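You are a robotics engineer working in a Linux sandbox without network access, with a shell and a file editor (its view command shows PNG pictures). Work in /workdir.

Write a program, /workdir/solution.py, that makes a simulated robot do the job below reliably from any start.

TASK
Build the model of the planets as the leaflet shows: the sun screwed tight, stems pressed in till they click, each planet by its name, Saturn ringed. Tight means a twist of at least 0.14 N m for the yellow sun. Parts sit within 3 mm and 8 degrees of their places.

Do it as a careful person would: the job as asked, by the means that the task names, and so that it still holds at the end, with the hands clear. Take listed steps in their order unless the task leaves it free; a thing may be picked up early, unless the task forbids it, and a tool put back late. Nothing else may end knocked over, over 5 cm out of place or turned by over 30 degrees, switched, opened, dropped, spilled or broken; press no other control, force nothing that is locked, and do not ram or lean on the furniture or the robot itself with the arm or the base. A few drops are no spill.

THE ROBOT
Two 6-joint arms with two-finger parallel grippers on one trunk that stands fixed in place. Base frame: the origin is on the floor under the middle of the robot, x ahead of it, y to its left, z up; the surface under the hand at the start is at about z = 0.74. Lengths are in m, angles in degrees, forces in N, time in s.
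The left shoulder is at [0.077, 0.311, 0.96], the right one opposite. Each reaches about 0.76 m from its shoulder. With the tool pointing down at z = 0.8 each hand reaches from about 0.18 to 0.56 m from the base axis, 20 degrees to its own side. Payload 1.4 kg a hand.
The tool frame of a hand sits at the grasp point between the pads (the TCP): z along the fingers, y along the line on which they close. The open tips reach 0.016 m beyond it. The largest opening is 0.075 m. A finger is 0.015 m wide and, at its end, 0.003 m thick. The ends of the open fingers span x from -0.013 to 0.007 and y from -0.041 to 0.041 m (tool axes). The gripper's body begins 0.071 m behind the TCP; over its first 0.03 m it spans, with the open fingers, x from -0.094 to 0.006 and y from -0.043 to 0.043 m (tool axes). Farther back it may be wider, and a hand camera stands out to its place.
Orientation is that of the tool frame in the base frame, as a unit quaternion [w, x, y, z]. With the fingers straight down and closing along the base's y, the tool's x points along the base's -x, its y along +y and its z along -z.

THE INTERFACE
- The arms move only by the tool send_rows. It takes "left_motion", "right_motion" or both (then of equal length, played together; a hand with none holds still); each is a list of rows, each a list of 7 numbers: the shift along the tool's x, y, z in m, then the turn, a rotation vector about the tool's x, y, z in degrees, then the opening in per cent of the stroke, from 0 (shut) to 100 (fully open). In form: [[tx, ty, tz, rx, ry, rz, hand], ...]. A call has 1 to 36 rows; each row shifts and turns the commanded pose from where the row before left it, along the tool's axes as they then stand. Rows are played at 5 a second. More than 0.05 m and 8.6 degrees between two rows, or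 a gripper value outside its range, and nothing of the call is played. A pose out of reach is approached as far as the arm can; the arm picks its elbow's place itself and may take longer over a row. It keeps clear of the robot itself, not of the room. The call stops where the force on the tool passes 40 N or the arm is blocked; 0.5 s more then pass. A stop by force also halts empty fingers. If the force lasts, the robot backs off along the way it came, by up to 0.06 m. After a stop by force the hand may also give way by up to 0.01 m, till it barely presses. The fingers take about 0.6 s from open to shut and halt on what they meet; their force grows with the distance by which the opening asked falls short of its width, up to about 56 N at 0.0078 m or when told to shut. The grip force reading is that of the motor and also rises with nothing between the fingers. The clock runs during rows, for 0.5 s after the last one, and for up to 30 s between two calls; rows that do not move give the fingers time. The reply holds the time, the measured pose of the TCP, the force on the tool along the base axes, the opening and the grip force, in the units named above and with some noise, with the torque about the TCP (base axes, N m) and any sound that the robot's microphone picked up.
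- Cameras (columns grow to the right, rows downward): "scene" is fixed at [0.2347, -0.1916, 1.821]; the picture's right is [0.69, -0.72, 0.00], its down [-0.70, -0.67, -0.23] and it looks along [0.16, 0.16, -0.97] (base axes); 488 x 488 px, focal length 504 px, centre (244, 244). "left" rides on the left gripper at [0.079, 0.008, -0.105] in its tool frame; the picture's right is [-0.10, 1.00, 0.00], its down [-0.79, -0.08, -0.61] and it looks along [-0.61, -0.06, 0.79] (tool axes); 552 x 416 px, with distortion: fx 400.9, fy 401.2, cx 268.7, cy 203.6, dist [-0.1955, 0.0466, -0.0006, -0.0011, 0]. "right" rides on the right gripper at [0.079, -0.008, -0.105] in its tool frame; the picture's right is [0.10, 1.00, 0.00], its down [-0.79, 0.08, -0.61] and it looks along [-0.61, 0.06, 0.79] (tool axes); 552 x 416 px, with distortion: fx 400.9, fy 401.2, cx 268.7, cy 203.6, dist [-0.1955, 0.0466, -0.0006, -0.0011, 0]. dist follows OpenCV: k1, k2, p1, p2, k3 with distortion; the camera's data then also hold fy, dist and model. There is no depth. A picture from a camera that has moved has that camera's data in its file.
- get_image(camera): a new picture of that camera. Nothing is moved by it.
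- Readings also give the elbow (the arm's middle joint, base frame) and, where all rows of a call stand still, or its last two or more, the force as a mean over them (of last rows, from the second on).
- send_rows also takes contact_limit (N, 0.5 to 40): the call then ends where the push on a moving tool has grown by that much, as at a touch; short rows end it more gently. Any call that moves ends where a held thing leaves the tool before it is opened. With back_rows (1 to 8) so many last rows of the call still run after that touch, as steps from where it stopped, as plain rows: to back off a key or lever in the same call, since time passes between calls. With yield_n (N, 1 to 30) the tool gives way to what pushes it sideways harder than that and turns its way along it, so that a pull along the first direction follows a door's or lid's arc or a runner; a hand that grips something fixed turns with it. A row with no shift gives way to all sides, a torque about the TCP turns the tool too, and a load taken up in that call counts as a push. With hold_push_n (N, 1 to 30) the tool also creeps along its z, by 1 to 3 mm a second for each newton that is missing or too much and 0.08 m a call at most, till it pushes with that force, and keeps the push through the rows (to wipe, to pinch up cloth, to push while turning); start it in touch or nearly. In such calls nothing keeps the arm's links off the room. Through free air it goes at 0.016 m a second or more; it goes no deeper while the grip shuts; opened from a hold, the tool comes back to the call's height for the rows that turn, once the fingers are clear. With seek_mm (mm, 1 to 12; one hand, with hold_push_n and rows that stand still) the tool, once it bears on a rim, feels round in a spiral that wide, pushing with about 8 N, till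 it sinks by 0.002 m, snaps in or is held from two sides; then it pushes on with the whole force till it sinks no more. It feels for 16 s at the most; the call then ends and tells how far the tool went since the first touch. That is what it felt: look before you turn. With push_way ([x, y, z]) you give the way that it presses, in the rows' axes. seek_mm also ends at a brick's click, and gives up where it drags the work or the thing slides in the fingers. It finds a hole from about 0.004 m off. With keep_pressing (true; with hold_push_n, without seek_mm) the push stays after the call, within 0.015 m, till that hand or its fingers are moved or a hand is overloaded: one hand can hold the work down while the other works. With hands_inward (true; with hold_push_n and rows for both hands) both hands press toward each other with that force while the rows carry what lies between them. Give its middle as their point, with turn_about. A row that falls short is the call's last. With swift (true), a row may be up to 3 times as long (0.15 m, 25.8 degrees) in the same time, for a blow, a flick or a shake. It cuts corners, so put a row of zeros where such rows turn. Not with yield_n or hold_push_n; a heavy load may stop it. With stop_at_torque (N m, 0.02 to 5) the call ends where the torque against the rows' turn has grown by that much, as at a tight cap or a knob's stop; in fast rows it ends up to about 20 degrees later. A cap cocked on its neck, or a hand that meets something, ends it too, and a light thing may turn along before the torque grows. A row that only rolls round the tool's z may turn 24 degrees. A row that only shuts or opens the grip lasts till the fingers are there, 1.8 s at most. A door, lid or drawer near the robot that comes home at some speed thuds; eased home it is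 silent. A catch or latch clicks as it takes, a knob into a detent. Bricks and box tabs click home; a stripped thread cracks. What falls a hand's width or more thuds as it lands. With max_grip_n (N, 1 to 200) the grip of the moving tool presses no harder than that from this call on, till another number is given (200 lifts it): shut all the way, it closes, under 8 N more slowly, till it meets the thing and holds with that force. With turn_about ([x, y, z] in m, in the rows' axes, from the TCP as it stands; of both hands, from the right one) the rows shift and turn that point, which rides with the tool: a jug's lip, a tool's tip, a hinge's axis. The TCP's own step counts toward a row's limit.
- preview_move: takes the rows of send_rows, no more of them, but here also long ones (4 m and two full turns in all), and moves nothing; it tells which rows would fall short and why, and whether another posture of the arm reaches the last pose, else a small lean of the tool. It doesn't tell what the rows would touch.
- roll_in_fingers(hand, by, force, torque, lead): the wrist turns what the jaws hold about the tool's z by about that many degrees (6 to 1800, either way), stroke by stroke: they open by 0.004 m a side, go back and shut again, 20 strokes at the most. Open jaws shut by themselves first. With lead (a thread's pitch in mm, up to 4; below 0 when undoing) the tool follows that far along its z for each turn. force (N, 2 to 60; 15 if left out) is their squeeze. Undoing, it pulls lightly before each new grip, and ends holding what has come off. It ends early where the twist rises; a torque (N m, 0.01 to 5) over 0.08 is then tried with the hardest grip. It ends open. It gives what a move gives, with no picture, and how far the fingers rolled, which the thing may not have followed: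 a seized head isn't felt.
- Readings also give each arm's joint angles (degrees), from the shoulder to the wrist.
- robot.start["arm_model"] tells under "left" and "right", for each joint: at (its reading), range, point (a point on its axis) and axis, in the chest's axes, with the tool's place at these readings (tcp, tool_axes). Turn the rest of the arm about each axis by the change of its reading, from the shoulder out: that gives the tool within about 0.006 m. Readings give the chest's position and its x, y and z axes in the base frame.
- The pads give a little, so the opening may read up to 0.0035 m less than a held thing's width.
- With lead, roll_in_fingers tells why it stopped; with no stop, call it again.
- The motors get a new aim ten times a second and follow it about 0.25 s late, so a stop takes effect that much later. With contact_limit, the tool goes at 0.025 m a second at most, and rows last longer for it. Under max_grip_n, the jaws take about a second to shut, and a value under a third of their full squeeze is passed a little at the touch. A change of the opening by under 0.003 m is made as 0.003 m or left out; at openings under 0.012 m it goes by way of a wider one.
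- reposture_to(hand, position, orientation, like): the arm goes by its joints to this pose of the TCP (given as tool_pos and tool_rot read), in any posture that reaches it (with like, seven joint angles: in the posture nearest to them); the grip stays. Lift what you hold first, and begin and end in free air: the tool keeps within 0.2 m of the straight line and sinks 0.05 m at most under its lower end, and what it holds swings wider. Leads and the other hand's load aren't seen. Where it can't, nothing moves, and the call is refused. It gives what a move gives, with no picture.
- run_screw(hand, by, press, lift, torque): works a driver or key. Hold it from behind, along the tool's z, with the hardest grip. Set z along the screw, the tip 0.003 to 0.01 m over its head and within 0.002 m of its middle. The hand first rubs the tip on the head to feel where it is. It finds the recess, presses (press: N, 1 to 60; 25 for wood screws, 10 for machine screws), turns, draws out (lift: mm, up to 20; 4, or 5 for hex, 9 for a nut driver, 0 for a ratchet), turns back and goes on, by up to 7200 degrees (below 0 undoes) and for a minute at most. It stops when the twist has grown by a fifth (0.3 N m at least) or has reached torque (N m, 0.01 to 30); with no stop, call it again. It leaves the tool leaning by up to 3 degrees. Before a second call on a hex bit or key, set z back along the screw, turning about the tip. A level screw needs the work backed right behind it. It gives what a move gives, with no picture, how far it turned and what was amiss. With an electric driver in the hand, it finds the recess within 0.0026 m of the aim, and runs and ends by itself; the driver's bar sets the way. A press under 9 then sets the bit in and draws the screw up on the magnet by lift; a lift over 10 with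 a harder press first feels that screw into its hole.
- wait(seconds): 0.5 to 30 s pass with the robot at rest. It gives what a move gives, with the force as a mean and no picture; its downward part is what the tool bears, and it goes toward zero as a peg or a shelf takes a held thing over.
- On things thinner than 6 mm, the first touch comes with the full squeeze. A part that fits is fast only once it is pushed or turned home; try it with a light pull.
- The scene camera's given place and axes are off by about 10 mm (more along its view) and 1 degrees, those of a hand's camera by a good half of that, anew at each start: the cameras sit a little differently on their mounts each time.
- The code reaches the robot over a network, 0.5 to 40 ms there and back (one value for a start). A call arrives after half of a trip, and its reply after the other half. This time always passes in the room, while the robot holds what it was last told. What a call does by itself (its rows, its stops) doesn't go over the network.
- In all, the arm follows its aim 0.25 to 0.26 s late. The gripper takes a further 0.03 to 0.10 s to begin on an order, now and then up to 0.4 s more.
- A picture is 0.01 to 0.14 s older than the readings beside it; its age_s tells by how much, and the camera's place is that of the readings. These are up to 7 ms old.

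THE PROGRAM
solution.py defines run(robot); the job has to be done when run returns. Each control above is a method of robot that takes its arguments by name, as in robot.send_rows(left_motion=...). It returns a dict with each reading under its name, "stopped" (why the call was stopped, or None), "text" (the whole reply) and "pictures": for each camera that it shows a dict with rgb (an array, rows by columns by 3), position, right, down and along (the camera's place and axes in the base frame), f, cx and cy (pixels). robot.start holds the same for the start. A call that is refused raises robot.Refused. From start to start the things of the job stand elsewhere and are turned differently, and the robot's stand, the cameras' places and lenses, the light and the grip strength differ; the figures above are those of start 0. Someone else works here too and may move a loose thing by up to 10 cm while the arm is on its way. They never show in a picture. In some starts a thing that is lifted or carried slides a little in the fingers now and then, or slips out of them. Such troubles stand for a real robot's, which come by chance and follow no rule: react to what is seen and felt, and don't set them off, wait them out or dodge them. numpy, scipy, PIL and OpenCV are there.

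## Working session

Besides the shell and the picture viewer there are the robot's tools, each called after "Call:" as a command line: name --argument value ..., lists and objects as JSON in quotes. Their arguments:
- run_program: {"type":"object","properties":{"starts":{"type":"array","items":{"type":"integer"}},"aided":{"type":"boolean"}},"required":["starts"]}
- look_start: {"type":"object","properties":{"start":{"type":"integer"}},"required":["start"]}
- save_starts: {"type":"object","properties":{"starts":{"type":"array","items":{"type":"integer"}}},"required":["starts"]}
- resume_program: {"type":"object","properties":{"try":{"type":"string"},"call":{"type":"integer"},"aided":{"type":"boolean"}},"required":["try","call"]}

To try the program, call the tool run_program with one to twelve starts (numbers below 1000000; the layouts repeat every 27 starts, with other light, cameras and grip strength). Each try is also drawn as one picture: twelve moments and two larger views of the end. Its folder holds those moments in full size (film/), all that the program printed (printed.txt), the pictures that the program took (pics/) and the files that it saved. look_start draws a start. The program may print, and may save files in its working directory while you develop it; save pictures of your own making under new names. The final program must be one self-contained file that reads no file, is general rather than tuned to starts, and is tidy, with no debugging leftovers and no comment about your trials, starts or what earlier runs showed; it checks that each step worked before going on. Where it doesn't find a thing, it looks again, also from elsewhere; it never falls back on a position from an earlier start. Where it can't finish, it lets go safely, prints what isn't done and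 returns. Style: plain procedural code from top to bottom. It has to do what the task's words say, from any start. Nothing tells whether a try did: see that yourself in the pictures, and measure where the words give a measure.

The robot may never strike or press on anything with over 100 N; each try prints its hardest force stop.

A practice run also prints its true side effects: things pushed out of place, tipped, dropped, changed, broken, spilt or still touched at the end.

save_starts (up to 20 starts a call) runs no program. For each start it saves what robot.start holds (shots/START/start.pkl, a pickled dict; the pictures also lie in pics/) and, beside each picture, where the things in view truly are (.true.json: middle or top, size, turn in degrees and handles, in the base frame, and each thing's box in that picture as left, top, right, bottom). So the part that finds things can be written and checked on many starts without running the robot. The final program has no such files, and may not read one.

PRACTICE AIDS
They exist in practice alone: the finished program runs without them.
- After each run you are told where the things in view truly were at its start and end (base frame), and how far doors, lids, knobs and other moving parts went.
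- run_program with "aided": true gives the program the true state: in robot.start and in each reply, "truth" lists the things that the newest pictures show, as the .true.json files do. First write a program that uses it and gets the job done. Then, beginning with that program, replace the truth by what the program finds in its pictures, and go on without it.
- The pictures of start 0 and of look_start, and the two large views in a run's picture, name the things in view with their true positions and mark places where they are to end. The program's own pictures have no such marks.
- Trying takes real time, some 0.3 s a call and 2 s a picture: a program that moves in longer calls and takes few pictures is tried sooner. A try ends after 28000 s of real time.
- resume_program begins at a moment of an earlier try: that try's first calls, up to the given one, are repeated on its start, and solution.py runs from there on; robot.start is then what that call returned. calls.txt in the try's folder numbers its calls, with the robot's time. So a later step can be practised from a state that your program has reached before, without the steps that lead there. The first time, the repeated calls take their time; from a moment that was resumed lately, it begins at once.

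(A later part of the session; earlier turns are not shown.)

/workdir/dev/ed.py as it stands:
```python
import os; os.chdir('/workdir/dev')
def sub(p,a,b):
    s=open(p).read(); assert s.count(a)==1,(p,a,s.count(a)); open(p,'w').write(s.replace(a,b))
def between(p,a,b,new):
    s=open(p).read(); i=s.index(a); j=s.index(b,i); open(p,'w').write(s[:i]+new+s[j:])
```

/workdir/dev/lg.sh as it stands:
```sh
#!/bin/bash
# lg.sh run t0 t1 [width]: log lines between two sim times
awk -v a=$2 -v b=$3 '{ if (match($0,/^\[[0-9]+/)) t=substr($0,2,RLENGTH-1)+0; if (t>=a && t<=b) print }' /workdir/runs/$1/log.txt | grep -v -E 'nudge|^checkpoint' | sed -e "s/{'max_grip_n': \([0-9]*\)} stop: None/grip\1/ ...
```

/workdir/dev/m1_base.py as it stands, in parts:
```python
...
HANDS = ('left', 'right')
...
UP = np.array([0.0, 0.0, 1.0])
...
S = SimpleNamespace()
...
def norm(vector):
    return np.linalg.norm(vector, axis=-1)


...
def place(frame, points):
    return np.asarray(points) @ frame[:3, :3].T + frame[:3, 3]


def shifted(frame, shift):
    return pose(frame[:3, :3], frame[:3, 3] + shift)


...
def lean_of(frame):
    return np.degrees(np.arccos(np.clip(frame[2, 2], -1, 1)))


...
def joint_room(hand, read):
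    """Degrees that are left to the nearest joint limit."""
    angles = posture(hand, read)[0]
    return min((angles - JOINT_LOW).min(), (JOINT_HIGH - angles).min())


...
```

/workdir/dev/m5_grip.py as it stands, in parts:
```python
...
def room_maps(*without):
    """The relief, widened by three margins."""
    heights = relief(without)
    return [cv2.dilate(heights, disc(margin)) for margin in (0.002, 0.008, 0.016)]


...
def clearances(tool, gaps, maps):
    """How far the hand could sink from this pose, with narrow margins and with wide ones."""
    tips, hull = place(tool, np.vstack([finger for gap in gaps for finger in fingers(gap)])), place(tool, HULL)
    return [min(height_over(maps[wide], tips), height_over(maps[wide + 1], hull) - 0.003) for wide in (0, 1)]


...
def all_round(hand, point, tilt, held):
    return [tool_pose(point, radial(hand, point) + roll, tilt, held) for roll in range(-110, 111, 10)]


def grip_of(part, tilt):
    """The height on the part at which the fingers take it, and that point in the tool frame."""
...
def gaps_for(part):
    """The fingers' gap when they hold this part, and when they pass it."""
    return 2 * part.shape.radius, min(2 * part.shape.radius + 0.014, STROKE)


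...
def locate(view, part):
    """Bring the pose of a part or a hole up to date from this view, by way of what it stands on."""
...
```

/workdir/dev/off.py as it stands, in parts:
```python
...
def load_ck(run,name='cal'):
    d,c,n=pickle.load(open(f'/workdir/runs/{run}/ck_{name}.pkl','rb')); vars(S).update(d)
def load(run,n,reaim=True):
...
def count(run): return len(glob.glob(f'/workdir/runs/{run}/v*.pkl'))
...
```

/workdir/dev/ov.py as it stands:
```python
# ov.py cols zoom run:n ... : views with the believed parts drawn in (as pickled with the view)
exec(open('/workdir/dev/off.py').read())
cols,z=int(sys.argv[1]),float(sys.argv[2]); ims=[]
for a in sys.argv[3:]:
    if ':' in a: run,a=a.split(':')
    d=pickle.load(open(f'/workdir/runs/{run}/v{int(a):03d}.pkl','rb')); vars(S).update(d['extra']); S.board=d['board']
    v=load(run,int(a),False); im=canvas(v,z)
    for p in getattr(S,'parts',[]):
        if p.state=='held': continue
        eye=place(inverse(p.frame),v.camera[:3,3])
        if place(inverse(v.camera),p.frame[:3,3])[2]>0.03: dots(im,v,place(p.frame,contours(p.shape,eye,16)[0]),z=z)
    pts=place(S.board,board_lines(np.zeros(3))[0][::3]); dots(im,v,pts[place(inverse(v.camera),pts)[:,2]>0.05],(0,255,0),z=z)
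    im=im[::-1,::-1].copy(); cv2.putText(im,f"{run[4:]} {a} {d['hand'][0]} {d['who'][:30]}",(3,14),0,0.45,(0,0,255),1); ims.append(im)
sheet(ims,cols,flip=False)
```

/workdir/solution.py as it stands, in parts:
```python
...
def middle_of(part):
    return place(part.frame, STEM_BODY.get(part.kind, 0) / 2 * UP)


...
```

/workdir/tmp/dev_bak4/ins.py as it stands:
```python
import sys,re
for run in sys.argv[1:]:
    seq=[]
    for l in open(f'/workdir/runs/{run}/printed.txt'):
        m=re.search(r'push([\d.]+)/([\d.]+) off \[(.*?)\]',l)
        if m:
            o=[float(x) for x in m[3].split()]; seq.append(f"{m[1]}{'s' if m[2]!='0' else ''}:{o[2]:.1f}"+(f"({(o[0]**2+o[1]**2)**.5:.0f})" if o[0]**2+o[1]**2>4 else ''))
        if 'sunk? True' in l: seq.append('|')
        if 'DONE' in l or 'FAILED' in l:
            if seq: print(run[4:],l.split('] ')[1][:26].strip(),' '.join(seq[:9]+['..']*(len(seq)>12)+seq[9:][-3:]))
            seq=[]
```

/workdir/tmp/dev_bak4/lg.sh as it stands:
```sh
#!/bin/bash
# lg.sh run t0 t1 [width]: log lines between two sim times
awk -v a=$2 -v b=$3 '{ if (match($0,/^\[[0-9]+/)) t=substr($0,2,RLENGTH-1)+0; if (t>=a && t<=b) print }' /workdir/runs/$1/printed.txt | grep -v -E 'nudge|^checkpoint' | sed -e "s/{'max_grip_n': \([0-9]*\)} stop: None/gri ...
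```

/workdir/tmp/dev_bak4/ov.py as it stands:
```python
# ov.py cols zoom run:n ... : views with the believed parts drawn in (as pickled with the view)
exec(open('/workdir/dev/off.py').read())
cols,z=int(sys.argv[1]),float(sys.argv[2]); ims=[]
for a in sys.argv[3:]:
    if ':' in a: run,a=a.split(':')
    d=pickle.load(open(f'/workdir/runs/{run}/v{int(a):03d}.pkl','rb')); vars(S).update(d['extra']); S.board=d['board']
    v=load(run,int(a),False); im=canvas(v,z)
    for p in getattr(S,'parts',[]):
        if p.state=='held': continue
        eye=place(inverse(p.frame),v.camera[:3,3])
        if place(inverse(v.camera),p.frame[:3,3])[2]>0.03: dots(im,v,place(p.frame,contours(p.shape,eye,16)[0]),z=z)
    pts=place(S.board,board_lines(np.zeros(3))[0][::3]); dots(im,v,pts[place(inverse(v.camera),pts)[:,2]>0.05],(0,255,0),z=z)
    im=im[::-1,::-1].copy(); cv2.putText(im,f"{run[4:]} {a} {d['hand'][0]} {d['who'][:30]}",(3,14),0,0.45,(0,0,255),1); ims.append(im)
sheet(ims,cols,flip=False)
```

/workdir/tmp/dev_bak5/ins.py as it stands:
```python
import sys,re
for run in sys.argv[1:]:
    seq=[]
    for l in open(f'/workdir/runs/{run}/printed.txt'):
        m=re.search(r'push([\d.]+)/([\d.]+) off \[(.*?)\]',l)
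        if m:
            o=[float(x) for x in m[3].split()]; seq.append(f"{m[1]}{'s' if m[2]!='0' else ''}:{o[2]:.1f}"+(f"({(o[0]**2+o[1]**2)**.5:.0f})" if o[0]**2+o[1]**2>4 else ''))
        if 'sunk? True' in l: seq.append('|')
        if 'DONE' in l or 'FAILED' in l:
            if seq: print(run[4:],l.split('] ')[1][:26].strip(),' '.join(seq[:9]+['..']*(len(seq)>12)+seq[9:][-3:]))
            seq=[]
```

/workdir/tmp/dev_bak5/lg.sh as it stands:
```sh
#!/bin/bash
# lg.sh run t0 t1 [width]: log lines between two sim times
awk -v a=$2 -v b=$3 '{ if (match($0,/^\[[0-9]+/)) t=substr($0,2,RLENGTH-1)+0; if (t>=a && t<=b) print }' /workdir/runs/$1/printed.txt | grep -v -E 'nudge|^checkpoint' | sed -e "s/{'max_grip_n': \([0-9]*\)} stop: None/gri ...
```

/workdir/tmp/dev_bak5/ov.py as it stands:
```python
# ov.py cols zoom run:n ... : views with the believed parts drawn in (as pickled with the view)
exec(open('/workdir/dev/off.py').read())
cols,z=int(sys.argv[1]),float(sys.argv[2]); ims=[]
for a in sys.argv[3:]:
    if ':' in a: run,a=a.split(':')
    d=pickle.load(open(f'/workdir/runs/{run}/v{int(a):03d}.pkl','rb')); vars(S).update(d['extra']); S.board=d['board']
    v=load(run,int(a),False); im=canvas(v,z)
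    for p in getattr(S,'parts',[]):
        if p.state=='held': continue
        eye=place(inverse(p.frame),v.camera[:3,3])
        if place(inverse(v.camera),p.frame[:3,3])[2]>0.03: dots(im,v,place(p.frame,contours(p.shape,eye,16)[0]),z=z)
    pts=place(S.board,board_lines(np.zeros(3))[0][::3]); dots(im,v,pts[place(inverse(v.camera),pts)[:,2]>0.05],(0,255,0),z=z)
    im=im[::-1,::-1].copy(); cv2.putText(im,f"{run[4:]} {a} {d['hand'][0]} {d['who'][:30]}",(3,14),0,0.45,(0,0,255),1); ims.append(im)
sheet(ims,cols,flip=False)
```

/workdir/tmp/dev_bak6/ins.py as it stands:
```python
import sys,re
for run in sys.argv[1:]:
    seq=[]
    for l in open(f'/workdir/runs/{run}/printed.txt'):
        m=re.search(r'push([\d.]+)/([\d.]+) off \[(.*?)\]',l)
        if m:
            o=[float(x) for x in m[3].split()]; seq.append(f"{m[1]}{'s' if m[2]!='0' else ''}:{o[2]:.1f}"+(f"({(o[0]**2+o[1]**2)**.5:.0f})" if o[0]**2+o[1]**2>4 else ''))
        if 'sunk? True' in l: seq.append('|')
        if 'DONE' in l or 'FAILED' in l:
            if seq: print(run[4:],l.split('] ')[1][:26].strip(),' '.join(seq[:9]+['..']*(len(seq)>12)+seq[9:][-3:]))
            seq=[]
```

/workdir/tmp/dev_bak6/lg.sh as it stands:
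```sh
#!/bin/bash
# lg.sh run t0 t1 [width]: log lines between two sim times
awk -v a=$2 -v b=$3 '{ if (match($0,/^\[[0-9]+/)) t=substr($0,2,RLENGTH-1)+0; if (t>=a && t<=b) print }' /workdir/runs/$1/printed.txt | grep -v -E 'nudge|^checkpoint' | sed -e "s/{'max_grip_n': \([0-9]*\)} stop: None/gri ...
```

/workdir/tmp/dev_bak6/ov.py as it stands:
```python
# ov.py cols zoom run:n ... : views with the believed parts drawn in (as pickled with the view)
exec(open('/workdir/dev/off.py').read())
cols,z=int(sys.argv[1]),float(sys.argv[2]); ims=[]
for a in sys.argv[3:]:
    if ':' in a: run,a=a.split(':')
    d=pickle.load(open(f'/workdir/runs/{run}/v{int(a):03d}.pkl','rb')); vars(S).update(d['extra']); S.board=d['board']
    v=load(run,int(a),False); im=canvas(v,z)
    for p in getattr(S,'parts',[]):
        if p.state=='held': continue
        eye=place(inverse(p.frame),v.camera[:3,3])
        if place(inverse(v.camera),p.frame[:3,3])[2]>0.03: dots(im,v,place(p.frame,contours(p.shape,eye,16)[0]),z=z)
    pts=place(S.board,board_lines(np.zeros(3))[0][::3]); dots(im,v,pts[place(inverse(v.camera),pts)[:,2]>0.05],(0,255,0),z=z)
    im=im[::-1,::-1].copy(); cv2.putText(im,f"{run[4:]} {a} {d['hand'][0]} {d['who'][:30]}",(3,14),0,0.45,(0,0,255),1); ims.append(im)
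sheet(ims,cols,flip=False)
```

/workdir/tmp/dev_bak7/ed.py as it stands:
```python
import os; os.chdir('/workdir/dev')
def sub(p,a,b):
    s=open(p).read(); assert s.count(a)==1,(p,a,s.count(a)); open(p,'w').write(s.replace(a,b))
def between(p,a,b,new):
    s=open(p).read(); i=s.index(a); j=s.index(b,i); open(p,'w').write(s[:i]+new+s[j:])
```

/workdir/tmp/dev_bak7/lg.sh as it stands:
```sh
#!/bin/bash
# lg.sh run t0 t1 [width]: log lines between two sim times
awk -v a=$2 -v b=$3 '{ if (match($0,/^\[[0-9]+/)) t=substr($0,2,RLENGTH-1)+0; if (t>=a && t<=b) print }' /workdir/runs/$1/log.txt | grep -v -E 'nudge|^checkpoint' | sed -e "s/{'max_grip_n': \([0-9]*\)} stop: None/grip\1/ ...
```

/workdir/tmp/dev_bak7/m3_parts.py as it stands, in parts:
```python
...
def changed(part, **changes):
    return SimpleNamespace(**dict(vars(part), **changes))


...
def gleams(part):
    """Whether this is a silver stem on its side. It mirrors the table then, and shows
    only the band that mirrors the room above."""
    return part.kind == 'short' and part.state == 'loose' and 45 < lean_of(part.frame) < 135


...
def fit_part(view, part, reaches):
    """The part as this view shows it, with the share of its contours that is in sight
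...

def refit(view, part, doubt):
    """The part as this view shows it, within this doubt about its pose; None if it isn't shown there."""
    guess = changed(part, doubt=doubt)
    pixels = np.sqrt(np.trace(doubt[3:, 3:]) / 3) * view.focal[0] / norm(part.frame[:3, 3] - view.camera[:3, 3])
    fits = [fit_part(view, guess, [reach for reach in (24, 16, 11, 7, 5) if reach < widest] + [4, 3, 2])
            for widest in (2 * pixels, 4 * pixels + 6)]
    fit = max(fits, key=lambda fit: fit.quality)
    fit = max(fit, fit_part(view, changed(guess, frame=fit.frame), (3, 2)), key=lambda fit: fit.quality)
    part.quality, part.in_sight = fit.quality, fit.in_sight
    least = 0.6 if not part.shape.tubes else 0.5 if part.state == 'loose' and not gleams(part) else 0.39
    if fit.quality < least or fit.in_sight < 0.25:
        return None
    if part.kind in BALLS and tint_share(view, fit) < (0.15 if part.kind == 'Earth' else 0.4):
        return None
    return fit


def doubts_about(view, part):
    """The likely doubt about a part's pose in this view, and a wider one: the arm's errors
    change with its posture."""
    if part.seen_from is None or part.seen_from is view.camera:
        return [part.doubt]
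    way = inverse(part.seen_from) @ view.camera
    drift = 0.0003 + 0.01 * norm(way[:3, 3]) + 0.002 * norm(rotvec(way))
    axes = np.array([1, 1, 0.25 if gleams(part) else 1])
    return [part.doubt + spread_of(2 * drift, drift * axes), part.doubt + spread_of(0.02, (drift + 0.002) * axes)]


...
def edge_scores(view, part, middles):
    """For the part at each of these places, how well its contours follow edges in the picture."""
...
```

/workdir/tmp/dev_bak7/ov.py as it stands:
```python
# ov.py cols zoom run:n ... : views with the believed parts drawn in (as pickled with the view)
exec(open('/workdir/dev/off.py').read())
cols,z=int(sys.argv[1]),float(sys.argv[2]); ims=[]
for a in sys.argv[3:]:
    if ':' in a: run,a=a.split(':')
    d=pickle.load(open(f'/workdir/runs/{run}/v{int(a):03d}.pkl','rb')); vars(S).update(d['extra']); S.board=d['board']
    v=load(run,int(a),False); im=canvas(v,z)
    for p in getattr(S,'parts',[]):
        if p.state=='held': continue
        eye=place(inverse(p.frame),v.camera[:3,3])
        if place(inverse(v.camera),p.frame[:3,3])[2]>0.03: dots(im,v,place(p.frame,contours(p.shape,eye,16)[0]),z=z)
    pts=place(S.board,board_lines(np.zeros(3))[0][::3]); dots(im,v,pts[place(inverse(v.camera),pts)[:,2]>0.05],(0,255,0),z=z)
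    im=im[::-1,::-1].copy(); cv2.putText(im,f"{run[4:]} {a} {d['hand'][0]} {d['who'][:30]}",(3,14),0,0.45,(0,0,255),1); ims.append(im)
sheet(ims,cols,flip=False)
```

View /workdir/tmp/a.png

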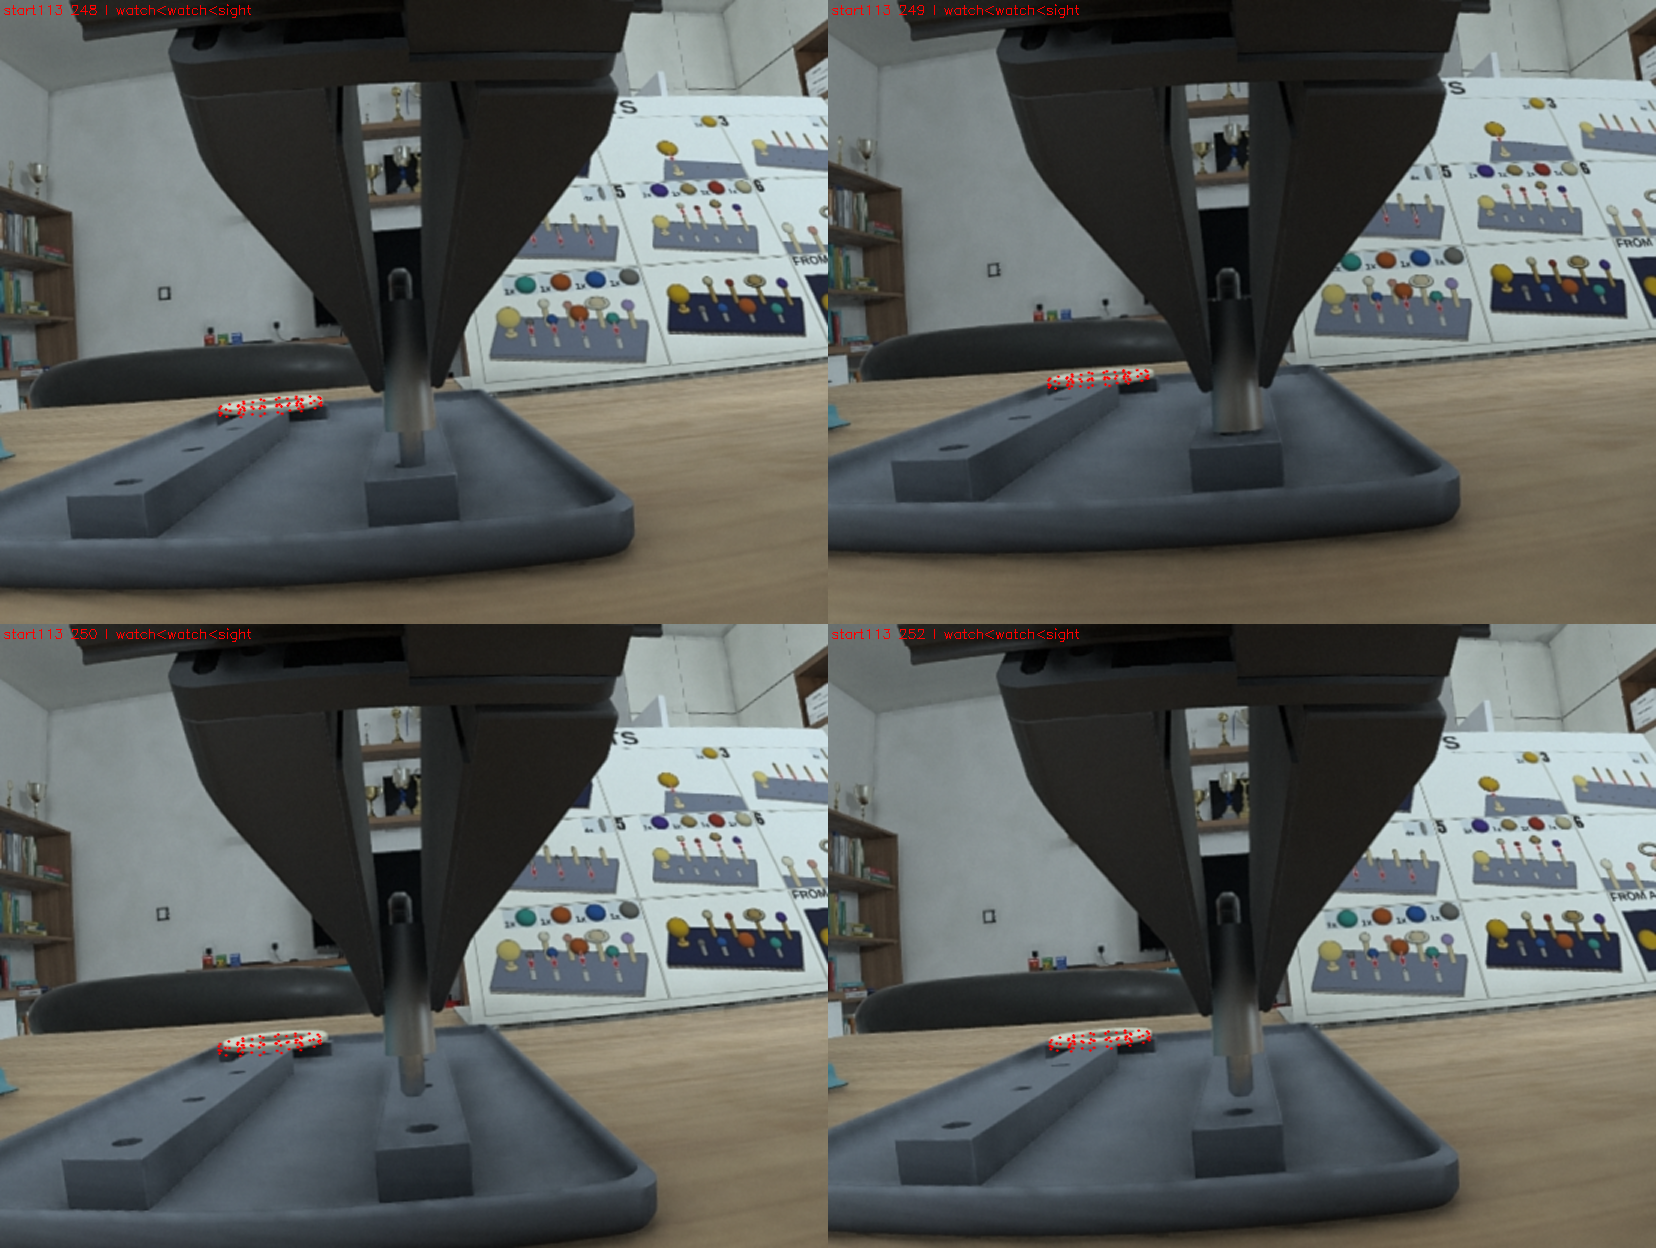

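```bash
cd /workdir/dev; cat ins.py; python3 ins.py 043_start124 043_start128 043_start134 043_start120 043_start118 043_start113 | cut -c1-230 | awk 'length>48' | head -60
```

```text
import sys,re
for run in sys.argv[1:]:
    seq=[]
    for l in open(f'/workdir/runs/{run}/log.txt'):
        m=re.search(r'push([\d.]+)/([\d.]+) off \[(.*?)\]',l)
        if m:
            o=[float(x) for x in m[3].split()]; seq.append(f"{m[1]}{'s' if m[2]!='0' else ''}:{o[2]:.1f}"+(f"({(o[0]**2+o[1]**2)**.5:.0f})" if o[0]**2+o[1]**2>4 else ''))
        if 'sunk? True' in l: seq.append('|')
        if 'DONE' in l or 'FAILED' in l:
            if seq: print(run[4:],l.split('] ')[1][:26].strip(),' '.join(seq[:9]+['..']*(len(seq)>12)+seq[9:][-3:]))
            seq=[]
start124 DONE screw_sun 374 s, wall 4:-5.5 | 5:-5.3
start124 DONE set_stem_Venus 51 s, 4:-8.7 | 4:-9.9 5:-10.0 8:-10.7 11:-11.4(3) 14:-12.7(2)
start124 DONE set_stem_Mars 55 s, w 4:-1.1 5s:-8.9 | 4:-10.0 5:-10.3 8:-10.9 11:-11.1 14:-12.4
start124 DONE set_stem_Saturn 50 s, 4:-2.5 5s:-7.7(2) | 4:-10.4 5:-10.9 8:-11.4 11:-11.8 14:-12.9
start124 DONE set_stem_Neptune 57 s 4:-3.2 4:-5.7 5s:-6.2 4:-9.0 | 4:-9.4 5:-9.5 8:-10.0 11:-10.1 14:-11.0
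start124 DONE set_stem_Mercury 46 s 4:-10.1 | 4:-9.8 5:-10.0 8:-10.6 11:-11.3 14:-13.0
start124 DONE set_stem_Earth 112 s, 4:2.3 5s:1.8(7) 4:1.3 5s:1.7(14) 4:2.3 5s:1.6(8) 4:-6.8(3) 4:-6.9(2) | .. 11:-8.4(3) 14:-8.9(4) 17:-10.2(3)
start124 DONE set_stem_Jupiter 47 s 4:-5.1 4:-8.9 | 4:-9.4 5:-9.8 8:-10.3 11:-10.5 14:-12.0
start124 DONE set_stem_Uranus 157 s 4:-6.0 4:-9.8(2) | 5:-10.1 4:-3.8(2) 4:-7.5(3) | 4:-8.1 5:-8.2 8:-8.6 11:-9.1 14:-10.2(3)
start124 DONE set_planet_Venus 45 s 4:-7.1 | 8:-8.5
start124 DONE set_planet_Mars 41 s, 4:-8.5 | 8:-9.5
start124 DONE set_planet_Saturn 41 4:-7.5 | 8:-8.8
start124 DONE set_planet_Neptune 39 4:-8.1 | 8:-9.5
start124 DONE set_ring 64 s, wall 1 2.5:1.7(2) 3s:-1.5(2)
start124 DONE set_planet_Mercury 50 4:-8.3 | 8:-9.2
start124 DONE set_planet_Earth 40 s 4:-7.9 | 8:-8.8
start124 DONE set_planet_Jupiter 44 4:-7.9 | 8:-8.9
start124 DONE set_planet_Uranus 42 4:-8.4 | 8:-8.5
start128 DONE screw_sun 366 s, wall 4:-4.1(2) | 5:-4.1
start128 DONE set_stem_Venus 60 s, 4:-3.0 5s:-10.1 | 4:-9.8 5:-10.2 8:-10.5 11:-11.0 14:-12.2
start128 DONE set_stem_Mars 49 s, w 4:-9.5 | 4:-10.4 5:-10.8 8:-11.2 11:-11.6 14:-12.9
start128 DONE set_stem_Saturn 46 s, 4:-9.0(4) | 4:-8.4 5:-8.8 8:-9.6 11:-10.1 14:-11.1
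start128 DONE set_stem_Neptune 47 s 4:-10.3 | 4:-11.1 5:-11.4 8:-12.1 11:-12.5 14:-13.9
start128 DONE set_stem_Mercury 79 s 4:-0.8(3) 5s:-0.1(5) 4:-4.4 4:-8.9 | 4:-8.9 5:-9.0 8:-9.7 11:-10.4 14:-12.0(2)
start128 DONE set_stem_Earth 51 s, 4:-9.3 | 4:-8.8 5:-9.1 8:-9.8 11:-10.7 14:-11.9
start128 DONE set_stem_Jupiter 52 s 4:-9.7 | 4:-10.3 5:-10.5 8:-11.3 11:-12.0 14:-12.5 17:-13.9
start128 DONE set_stem_Uranus 156 s 4:-5.4 4:-9.1 | 5:-10.6 4:-9.5 | 4:-9.7 5:-9.6 8:-10.8 11:-11.8 14:-12.5 17:-14.0(2)
start128 DONE set_planet_Venus 45 s 4:-5.1 4:-7.4 | 8:-7.4
start128 DONE set_planet_Mars 40 s, 4:-7.0 | 8:-8.6
start128 DONE set_planet_Saturn 53 4:-8.1 | 8:-8.6(2)
start128 DONE set_planet_Neptune 57 4:-7.2 | 8:-7.7(3) 8s:-5.9 12:-7.3 16:-7.4(2)
start128 DONE set_planet_Mercury 57 4:-2.5 5s:-8.4 | 8:-9.8
start128 DONE set_planet_Earth 44 s 4:-1.0 5s:-7.7 | 8:-8.9
start128 DONE set_planet_Jupiter 41 4:-7.9 | 8:-8.5
start128 DONE set_planet_Uranus 52 4:-8.2 | 8:-9.1
start134 DONE screw_sun 356 s, wall 4:-5.4 | 5:-5.8
start134 DONE set_stem_Venus 52 s, 4:-7.1(2) 4:-9.7 | 4:-9.9 5:-10.2 8:-10.5 11:-11.0 14:-12.0
start134 DONE set_stem_Mars 49 s, w 4:-3.9 4:-8.3 | 4:-10.2 5:-10.6 8:-11.4 11:-11.7 14:-12.5
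start134 DONE set_stem_Saturn 58 s, 4:-3.5 4:-6.1 5s:-6.3 4:-8.9 | 4:-10.6 5:-10.7 8:-11.1 11:-11.4 14:-11.6 17:-12.5
start134 DONE set_stem_Neptune 56 s 4:-4.1 4:-5.7 5s:-6.2(2) 4:-8.8 | 4:-9.8 5:-10.0 8:-10.5 11:-10.7 14:-11.7
start134 DONE set_stem_Mercury 48 s 4:-7.4 4:-10.4 | 4:-9.9 5:-10.1 8:-10.5 11:-10.8 14:-11.2 17:-12.7
start134 DONE set_stem_Earth 45 s, 4:-4.7 4:-10.0 | 4:-9.7 5:-9.9 8:-10.1 11:-10.6 14:-11.8
start134 DONE set_stem_Jupiter 42 s 4:-6.0 4:-9.9 | 4:-9.9 5:-10.1 8:-10.7 11:-11.6
start134 DONE set_stem_Uranus 160 s 4:-5.4 4:-8.6(2) | 5:-10.5 4:-2.9 5s:-7.1 4:-9.2 | 4:-9.8 .. 11:-10.7 14:-10.8 17:-11.9
start134 DONE set_planet_Venus 59 s 4:-7.4 | 8:-8.8
start134 DONE set_planet_Mars 64 s, 4:-2.0 5s:-1.5 4:-1.7(2) 5s:-9.0 | 8:-10.8
start134 DONE set_planet_Saturn 40 4:-7.7 | 8:-9.5
start134 DONE set_planet_Neptune 40 4:-8.2 | 8:-9.8
start134 DONE set_ring 60 s, wall 1 2.5:3.0(3) 3s:0.6(3)
start134 DONE set_planet_Mercury 47 4:-8.9 | 8:-9.5
start134 DONE set_planet_Earth 56 s 4:-8.4 | 8:-9.2
start134 DONE set_planet_Jupiter 57 4:-5.6(2) 4:-8.0(3) | 8:-9.6(4)
start134 DONE set_planet_Uranus 48 4:-7.7 | 8:-11.7
start120 FAILED the right arm did n 4:-5.7(2) | 5:-5.8
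start120 DONE set_stem_Venus 55 s, 4:-10.4 | 4:-10.4 5:-10.5 8:-11.4 11:-11.9 14:-12.6(3) 17:-14.1(3)
start120 FAILED the long part did n 4:1.3 5s:-12.7(14) 4:-8.6(8) 5s:-15.5(13) 4:-9.2(9) 5s:-13.2(10) 4:-4.7(8) 4:-14.1(19) 5s:-10.8(14) .. 4:-6.7(12) 4:-16.8(23) 5s:-11.6(17)
start120 FAILED the long part is no 4:-8.8(9) 5s:-14.8(16) 4:-7.4(10) 5s:-11.8(15) 4:-9.7(8) 5s:-14.7(14) 4:-7.1(13) 5s:-11.1(15) 4:-8.6(10) .. 4:-8.4(3) | 5:-18.8(15)
start120 DONE set_stem_Mars 730 s, 4:-10.8(3) | 4:-11.5 5:-11.7 8:-11.9 11:-12.7(3) 14:-13.3(3) 17:-14.3
start120 DONE set_stem_Saturn 50 s, 4:-6.8 4:-10.8 | 4:-10.7 5:-10.9 8:-11.2 11:-11.5 14:-12.7(2)
start118 DONE screw_sun 348 s, wall 4:-4.2(3) | 5:-4.1
```

```bash
cd /workdir/dev; cat > rk.py <<'EOF'
# rk.py runs: re-track racked stems in approach views
exec(open('/workdir/dev/off.py').read())
from multiprocessing import Pool
def one(a):
    run,n=a
    d=pickle.load(open(f'/workdir/runs/{run}/v{n:03d}.pkl','rb'))
    if not d['who'].startswith('come_to'): return
    vars(S).update(d['extra']); S.board=d['board']
    ps=[p for p in S.parts if p.state=='racked' and norm((middle_of(p)-d['tool'][:3,3])[:2])<0.022]
    if not ps: return
    p=min(ps,key=lambda p:norm((middle_of(p)-place(d['tool'],[-.003,0,.009]))[:2]))
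    v=load(run,n,False); f0=p.frame; t0=time.time(); r=locate(v,p); dt=time.time()-t0
    c=[t for t in d['truth'] if isinstance(t,dict) and 'stem' in t.get('name','') and 'centre' in t]
    t=min(c,key=lambda t:norm(np.array(t['centre'])-middle_of(p)),default=None)
    e=(middle_of(p)-np.array(t['centre']))*1e3 if t else np.zeros(3)
    return run,n,p.kind,r,p.quality,p.in_sight,p.frame[2,3]*1e3,(p.frame-f0)[:3,3]*1e3,e,lean_of(p.frame),t and t['tilt'],dt
jobs=[(r,n) for r in sys.argv[2:] for n in range(1,count(r)+1)]
res=[x for x in Pool(6).map(one,jobs,8) if x]
pickle.dump(res,open(f'/tmp/rk_{sys.argv[1]}.pkl','wb'))
for k in('long','short'):
    q=np.array([x[4] for x in res if x[2]==k]); z=np.array([x[6] for x in res if x[2]==k])
    print(k,len(q),'q',np.percentile(q,[0,10,25,50,90]).round(2),'z',np.percentile(z,[0,10,50,90,100]).round(1))
print('time',np.mean([x[-1] for x in res]).round(2))
for x in res:
    if not x[3] or abs(x[6]-757.5)>3 or x[4]<0.55: print(x[0][9:],x[1],x[2],x[3],f'q{x[4]:.2f} s{x[5]:.2f} z{x[6]:.1f}','d',x[7].round(1),'e',x[8].round(0),f'lean{x[9]:.0f}/{x[10]}')
EOF
export OMP_NUM_THREADS=1 OPENBLAS_NUM_THREADS=1; R=$(cd ../runs; ls -d 043_*); echo $R; nproc; time python3 rk.py old $R
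```

```text
043_start113 043_start118 043_start120 043_start124 043_start128 043_start134
1
long 55 q [0.43 0.75 0.79 0.81 0.87] z [755.7 756.2 757.6 759.6 767.7]
short 43 q [0.25 0.41 0.59 0.67 0.81] z [756.5 756.9 757.9 760.7 763.3]
time 0.18
113 367 short False q0.25 s1.00 z757.8 d [0. 0. 0.] e [-11. -18.  15.] lean0/118
113 368 short False q0.28 s1.00 z757.8 d [0. 0. 0.] e [-11. -18.  15.] lean0/118
118 430 short False q0.25 s1.00 z758.9 d [0. 0. 0.] e [-30. -22.  23.] lean0/90
118 431 short False q0.26 s1.00 z758.9 d [0. 0. 0.] e [-30. -22.  23.] lean0/90
120 110 long True q0.43 s1.00 z765.1 d [-6.9 -0.5  8.1] e [-16.  -1.   9.] lean0/0
120 111 long True q0.45 s1.00 z767.1 d [-1.4  0.5  2. ] e [-18.  -0.  11.] lean1/0
120 271 long False q0.78 s0.20 z757.8 d [0. 0. 0.] e [-21.  -1.  25.] lean0/90
124 132 short True q0.39 s1.00 z759.3 d [-1.2 -0.5  2. ] e [-9.  8.  3.] lean0/0
124 133 short True q0.60 s0.40 z763.3 d [-5.   2.7  4. ] e [-14.  10.   7.] lean2/0
124 193 short True q0.48 s1.00 z761.5 d [0.3 0.5 2.9] e [-10.  10.   6.] lean2/0
124 194 short True q0.52 s1.00 z761.3 d [-1.  -1.2 -0.2] e [-11.   8.   5.] lean2/0
128 105 long True q0.49 s1.00 z767.7 d [-7.3 -0.4 10. ] e [-10.   1.  12.] lean1/0
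128 106 long True q0.82 s1.00 z763.2 d [ 4.3  1.2 -4.5] e [-6.  2.  7.] lean1/0
128 127 short False q0.57 s0.24 z757.7 d [0. 0. 0.] e [-3.  1.  2.] lean0/0
128 144 short True q0.91 s0.37 z761.7 d [-1.9  2.5  3.9] e [-5.  4.  6.] lean1/0
128 145 short True q0.82 s1.00 z760.8 d [ 0.2 -0.8 -0.9] e [-4.  3.  5.] lean1/0
real	0m6.224s
user	0m9.567s
sys	0m1.529s
```

```bash
cd /workdir/dev; cat > /tmp/e.py <<'EOF'
exec(open('/workdir/dev/ed.py').read())
p='/workdir/dev/m3_parts.py'
sub(p,'''def refit(view, part, doubt):
''','''def likely_frames(view, part):
    """A few poses, on a level with the part's and within its doubt, at which its contours follow edges."""
    spread = min(np.sqrt(part.doubt[3, 3]), 0.004)
    shifts = np.array(list(product(*[np.linspace(-2 * spread, 2 * spread, 19)] * 2, [0])))
    scores, best = edge_scores(view, part, middle_of(part) + shifts), []
    for shift in shifts[np.argsort(-scores)]:
        if len(best) < 3 and all(norm(shift - other) > 0.002 for other in best):
            best.append(shift)
    return [shifted(part.frame, shift) for shift in best]


def refit(view, part, doubt):
''')
sub(p,'''    fit = max(fits, key=lambda fit: fit.quality)
    fit = max(fit,''','''    if part.state == 'racked' and pixels > 2:
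        fits += [fit_part(view, changed(guess, frame=frame), (4, 3, 2)) for frame in likely_frames(view, guess)]
    fit = max(fits, key=lambda fit: fit.quality)
    fit = max(fit,''')
sub(p,'''0.25 if gleams(part) else 1])''','''0.25 if gleams(part) else 0.4 if part.state == 'racked' else 1])''')
EOF
python3 /tmp/e.py; export OMP_NUM_THREADS=1 OPENBLAS_NUM_THREADS=1; R=$(cd ../runs; ls -d 043_*); python3 rk.py new $R
```

```text
long 55 q [0.6  0.76 0.79 0.82 0.87] z [755.9 756.3 757.5 758.7 763.4]
short 43 q [0.26 0.58 0.64 0.71 0.84] z [756.7 756.9 757.8 759.6 761.8]
time 0.32
113 367 short True q0.54 s0.43 z758.2 d [ 4.6 -2.9  0.4] e [ -6. -22.  15.] lean2/118
113 368 short False q0.33 s0.46 z757.8 d [0. 0. 0.] e [-11. -18.  15.] lean0/118
118 431 short False q0.26 s1.00 z758.9 d [0. 0. 0.] e [-30. -22.  23.] lean0/90
120 111 long True q0.66 s1.00 z763.4 d [ 0.3  2.6 -1.7] e [-16.   2.   7.] lean0/0
120 271 long False q0.60 s0.17 z757.8 d [0. 0. 0.] e [-21.  -1.  25.] lean0/90
128 106 long True q0.82 s1.00 z763.2 d [ 4.3  1.2 -4.5] e [-6.  2.  7.] lean1/0
128 145 short True q0.85 s1.00 z761.8 d [-0.8 -0.8  0.1] e [-5.  3.  6.] lean1/0
```

```bash
cd /workdir/dev; grep -h "no hand" ../runs/043_*/log.txt | cut -c1-100; cat > /tmp/t.py <<'EOF'
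exec(open('/workdir/dev/off.py').read())
for run,ck,kind in (('043_start124','set_planet_Neptune','ring'),('043_start134','set_planet_Neptune','ring'),('043_start128','set_planet_Neptune','ring'),('043_start134','set_planet_Mercury','Earth')):
    load_ck(run,ck)
    p=[p for p in S.parts if p.kind==kind][0]
    print(run,kind,p.frame[:3,3],lean_of(p.frame),p.quality)
    m=room_maps(p)
    for hand in HANDS:
      for tilt in (0,10,20):
        h,held=grip_of(p,tilt); here=place(p.frame,h*UP)
        c=[(round(clearances(t,gaps_for(p),m)[0]*1e3,1)) for t in all_round(hand,here,tilt,held) if joint_room(hand,t)>4]
        if c: print(hand,tilt,max(c))
EOF
python3 /tmp/t.py; for r in 124 128 134; do grep -h -E "ring/loose|Earth/loose" ../runs/043_start$r/log.txt | cut -c1-90 | sed -n '1p;3p'; done
```

```text
[1362 c1071] FAILED no hand can bring the ring part to its place plan_transfer<fetch<set_ring<traced
Setback: no hand can bring the ring part to its place
[1373 c1060] FAILED no hand can bring the ring part to its place plan_transfer<fetch<set_ring<traced
Setback: no hand can bring the ring part to its place
[1407 c1071] FAILED no hand can bring the Earth part to its place plan_transfer<fetch<set_planet<tra
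Setback: no hand can bring the Earth part to its place
043_start124 ring [0.6265 0.4249 0.754 ] 1.2162984320806116 0.9066666666666666
043_start134 ring [0.6365 0.5136 0.7542] 0.8962374398898189 0.9069767441860465
043_start128 ring [0.6399 0.4051 0.7505] 1.0469330349498258 0.8636363636363636
043_start134 Earth [ 0.5684 -0.1678  0.7527] 0.0 0.875
right 0 -1.8
right 10 -1.8
right 20 -1.8
[1384 c1083] v251 ring/loose ok q0.93 s1.00 at[624.5 421.3 759.1] d[-0.2 0.7 -0.5] lean0.3
[1481 c1172] v275 Earth/loose ok q1.00 s0.56 at[ 578.5 -244.9 757.8] d[-0.1 -4.6 -2. ] lea
[1396 c1074] v249 ring/loose ok q0.91 s1.00 at[636.9 401.3 759.6] d[ 0.2 0.2 -1.6] lean0.7
[1491 c1162] v273 Earth/loose ok q0.96 s1.00 at[ 562.2 -266.1 758.3] d[ 0.6 1.2 -1.3] lean
[1314 c991] v238 ring/loose ok q0.88 s0.84 at[630.5 508.7 757.4] d[ 4.6 -1.3 -7. ] lean0.6
[1422 c1083] v263 Earth/loose ok q0.60 s1.00 at[ 571. -169.  751.3] d[-3.7 0.7 6.4] lean0.
```

```bash
cd /workdir/dev; ./lg.sh 043_start128 1040 1062 150; echo; ./lg.sh 043_start113 1296 1316 150; echo; ./lg.sh 043_start120 1648 1664 150
```

```text
[1040 c765] travel l [393.5 363.2 781.6] head41 tilt0 room49
[1040 c766] v167 short/loose ok q0.76 s1.00 at[395.8 350.1 748.7] d[ 1.6 0.5 -0.7] lean90.4 intool[ -5.1 -11.3 33. ]
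[1040 c766] v168 short/loose ok q0.86 s1.00 at[396. 350.4 748.4] d[-0.3 0.2 0.3] lean89.9 intool[ -0.9 -11.4 34.7]
[1040 c766] v169 short/loose ok q0.70 s1.00 at[395.9 350.2 748.6] d[ 0.3 -0.1 -0.2] lean89.9 intool[ 7.3 -8.6 33.5]
[1040 c766] v167 short/loose ok q0.64 s1.00 at[391.4 377.6 745.1] d[-0.5 -0.9 3. ] lean91.4 intool[ 7.6 13.4 36.7]
[1040 c766] v168 short/loose ok q0.61 s1.00 at[390.6 377.7 747.3] d[ 0.8 0.3 -2.2] lean91.9 intool[-1.1 16.5 35.8]
[1040 c766] v169 short/loose ok q0.53 s1.00 at[390.6 378.1 747.3] d[-0.2 0.3 -0. ] lean91.0 intool[-7.3 15.7 34.9]
[1045 c767] travel l [388. 373. 805.3] head102 tilt0 room36
[1045 c768] v170 short/loose ok q0.84 s1.00 at[395.4 351.5 746.9] d[-1.4 0.2 -0.9] lean90.2 intool[21.4 -3.4 59.1]
[1048 c772] v171 short/loose ok q0.71 s1.00 at[395.2 351.2 748.2] d[ 0.3 0.3 -1.3] lean90.1 intool[24.6 -3.6 26.9]
[1053 c777] l grip200 F [-6.3, 3.0, 27.0] gap 0.0163 tool [392.4 374.8 766.5] tilt-0.8 cmd-read [-11.  -3.2 -41. ]
[1056 c780] l {} stop: stopped in row 1 (left hand): the force on the tool passed its limit at 40 N (the readings are from after the stop); the comman
[1058 c781] l grip20 F [-1.6, -0.4, 3.6] gap 0.0 tool [395.4 374.5 770.2] tilt-0.8 cmd-read [-5.4 -2. -0.5] ['stops so far:1, the hardest at 40 N']
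[1058 c782] FAILED the short part was missed take<take<lay_out<take_lying<stand_up
Setback: the short part was missed
[1061 c784] l grip200 F [-0.5, 0.7, 0.1] gap 0.0118 tool [396. 375.5 767.2] tilt-0.7 cmd-read [ 0. -0.8 2.8] ['stops so far:1, the hardest at 40 N']

[1296 c961] travel l [419.8 350.7 816.3] head3 tilt0 room39
[1296 c962] v226 short/loose ok q0.59 s1.00 at[408.3 350.1 751.6] d[-0.6 -0. -0.5] lean90.4 intool[16.1 0.9 65.3]
[1300 c967] v227 short/loose ok q0.61 s1.00 at[407.8 349.5 752.1] d[ 0.6 -0.5 -0.4] lean90.1 intool[12.7 -0.8 34.6]
[1304 c972] l grip200 F [0.6, 0.2, -1.4] gap 0.017 tool [417.9 349.5 765.7] tilt-0.3 cmd-read [ 2.1 -0.  2.3]
[1313 c977] l grip20 F [1.6, -0.3, -0.4] gap 0.0154 tool [420.5 350.2 767.1] tilt0.1 cmd-read [3.5 1.7 3.4]
[1314 c978] FAILED the short part was missed take<take<lay_out<take_lying<stand_up
Setback: the short part was missed
[1316 c980] l grip200 F [-2.8, -0.3, 0.1] gap 0.0271 tool [420.8 350. 767.3] tilt0.1 cmd-read [-0.3 0.2 -0.2]

[1650 c1238] travel l [374.9 390.4 810.3] head13 tilt0 room46
[1650 c1239] v331 long/loose ok q0.53 s1.00 at[391.1 392.7 754.5] d[ 2.7 -1.4 -3.4] lean90.2 intool[-16.2 -3.  57.1]
[1652 c1242] v332 long/loose FAIL q0.49 s0.67 at[391.1 392.7 754.5] d[0. 0. 0.] lean90.2 intool[-19.5 -0.4 28.3]
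[1657 c1247] l grip200 F [1.9, 1.4, 0.8] gap 0.0108 tool [372.3 387.9 762.3] tilt-0.3 cmd-read [ 3.1 -1.  4.1]
[1661 c1252] l grip20 F [-1.7, -0.6, 1.4] gap 0.0101 tool [373.5 388.8 765.7] tilt0.3 cmd-read [ 1.5 -1.4 1.7]
[1662 c1253] FAILED the long part was missed take<take<lay_out<take_lying<stand_up
Setback: the long part was missed
[1664 c1255] l grip200 F [-2.3, -0.9, -0.1] gap 0.0221 tool [372.4 389.8 764.3] tilt-0.1 cmd-read [ 1.2 -1.1 1.5]
```

```bash
cd /workdir/dev; python3 ov.py 3 1.1 043_start128:168 171 043_start113:224 227 043_start120:329 332
```

```text
(no output)
```

View /workdir/tmp/a.png

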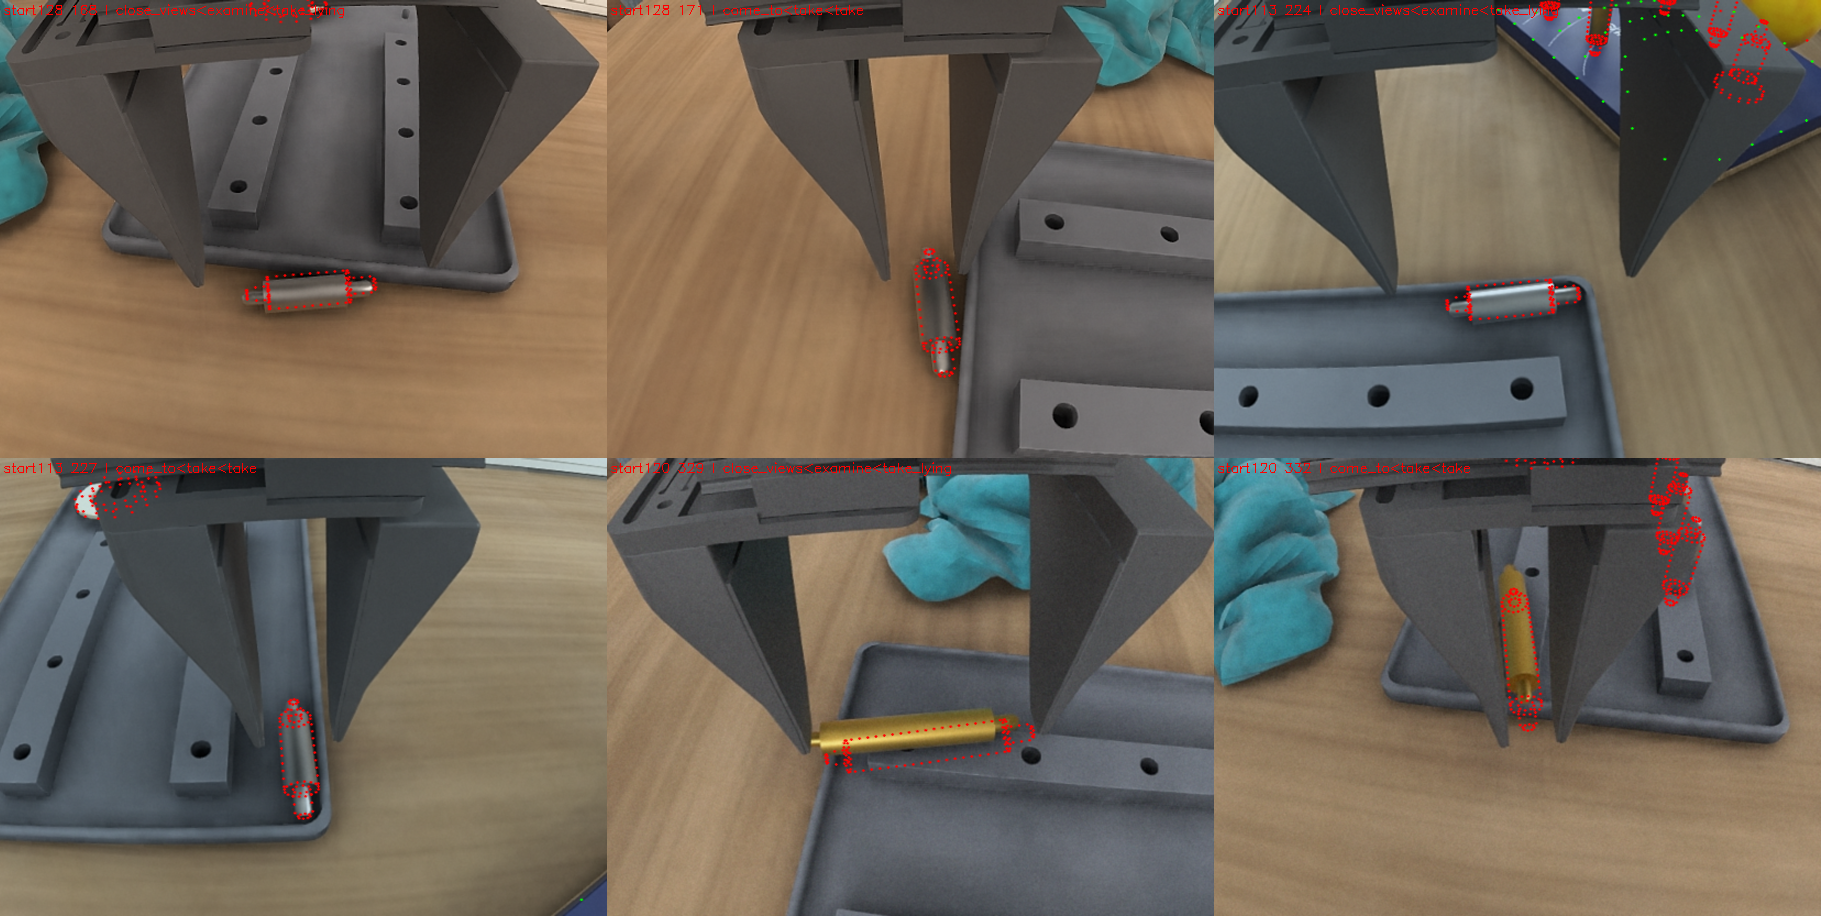

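```bash
cd /workdir/dev; ./lg.sh 043_start128 1062 1140 150 | grep -E "grip|TOOK|FAIL"; echo; ./lg.sh 043_start113 1316 1377 150 | grep -E "grip|TOOK|FAIL"; echo;  ./lg.sh 043_start120 275 345 170 | grep -v "loose ok" | head -30
```

```text
[1064 c787] r grip200 F [0.1, -0.8, -0.8] gap 0.0749 tool [ 273.7 -456.9 952.5] tilt5.5 cmd-read [-0.3 -0.6 0.1] ['stops so far:1, the hardest at 40 N
[1098 c808] l grip200 F [-0.5, 3.0, 3.1] gap 0.0175 tool [377.7 370. 760.8] tilt-35.3 cmd-read [ 5.9 1.7 -2.4] ['stops so far:1, the hardest at 40 N']
[1103 c813] l grip200 F [-0.8, 1.0, 3.0] gap 0.011 tool [382. 370. 760.8] tilt-35.1 cmd-read [ 7.4 3.6 -3.7] ['stops so far:1, the hardest at 40 N']
[1106 c815] TOOK short left tilt-35 room43
[1127 c838] l grip200 F [0.5, -1.1, 1.2] gap 0.0258 tool [429.3 316.6 782.6] tilt54.1 cmd-read [-2.3 0. -4.1] ['stops so far:1, the hardest at 40 N']
[1139 c847] l grip200 F [-1.2, 0.1, 1.1] gap 0.0167 tool [429.2 326.2 785.7] tilt14.9 cmd-read [ 1. -0.4 2.2] ['stops so far:1, the hardest at 40 N']

[1316 c980] l grip200 F [-2.8, -0.3, 0.1] gap 0.0271 tool [420.8 350. 767.3] tilt0.1 cmd-read [-0.3 0.2 -0.2]
[1320 c983] r grip200 F [1.0, -0.6, -0.3] gap 0.075 tool [ 270.2 -460.6 950.6] tilt4.8 cmd-read [0.1 0.1 0. ]
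[1354 c999] v234 short/loose FAIL q0.35 s1.00 at[408.3 350.1 753. ] d[0. 0. 0.] lean91.3 intool[-2.5 11. 35.6]
[1370 c1010] l grip200 F [2.7, 0.2, -0.6] gap 0.0168 tool [417.4 349.4 766.8] tilt-0.1 cmd-read [ 2. -0.2 2.3]
[1373 c1014] l grip20 F [0.1, -0.3, 0.0] gap 0.0101 tool [419.3 350.2 769.4] tilt0.1 cmd-read [1.9 0.1 2.5]
[1376 c1016] TOOK short left tilt0 room47

[275 c170] v56 sun/placed ok q0.90 s1.00 at[472.8 -55.5 825.1] d[-0.2 -0.7 -0.2] lean0.0 intool[13.9 -0. 34.2]
[275 c170] shows sun 56 True
[292 c175] FAILED the right arm did not get through: out of reach travel<travel<come_to<screw_sun<traced
Setback: the right arm did not get through: out of reach
[294 c177] l grip200 F [0.8, 0.3, -0.5] gap 0.0744 tool [270. 460.6 949.7] tilt5.4 cmd-read [-0.6 0.2 0.2]
[297 c180] r grip200 F [4.6, 2.3, 0.7] gap 0.0746 tool [415.5 -87.9 924.9] tilt-1.6 cmd-read [ 30.7 18.4 -21.6]
[300 c182] travel r [467.3 -58.4 857.7] head31 tilt10 room27
[300 c183] v57 sun/placed ok q0.98 s1.00 at[472.1 -52.6 822.9] d[ 0.7 -0.  1.2] lean0.0 intool[ 1.6 1.8 39.3]
[300 c183] shows sun 57 True
[304 c186] travel r [470. -53.9 878.2] head31 tilt0 room3
[304 c187] v58 sun/placed ok q0.85 s1.00 at[472.3 -52.4 825. ] d[0.5 0. 0.2] lean0.0 intool[-6.  0.4 63. ]
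[308 c192] v59 sun/placed ok q0.96 s1.00 at[476.7 -54.5 825.6] d[0.5 0. 0.4] lean0.0 intool[-2.8 -3.3 22.3]
[315 c198] v60 sun/placed ok q0.90 s0.42 at[468.5 -54.4 824.5] d[-6.1 6.1 1.8] lean0.0 intool[-10.8 -8.8  3.9]
[315 c198] FAILED the sun is not where it was measure_sun<take_sun<screw_sun<traced<persist
Setback: the sun is not where it was
[317 c200] l grip200 F [-0.5, -2.1, -0.5] gap 0.0744 tool [272.3 461.2 949.2] tilt6.1 cmd-read [-1.1 -0.6 0.1]
[320 c203] r grip200 F [5.1, 1.6, -0.5] gap 0.0749 tool [464. -69.4 829.2] tilt-0.3 cmd-read [ 5.8 1.2 -0.7]
```

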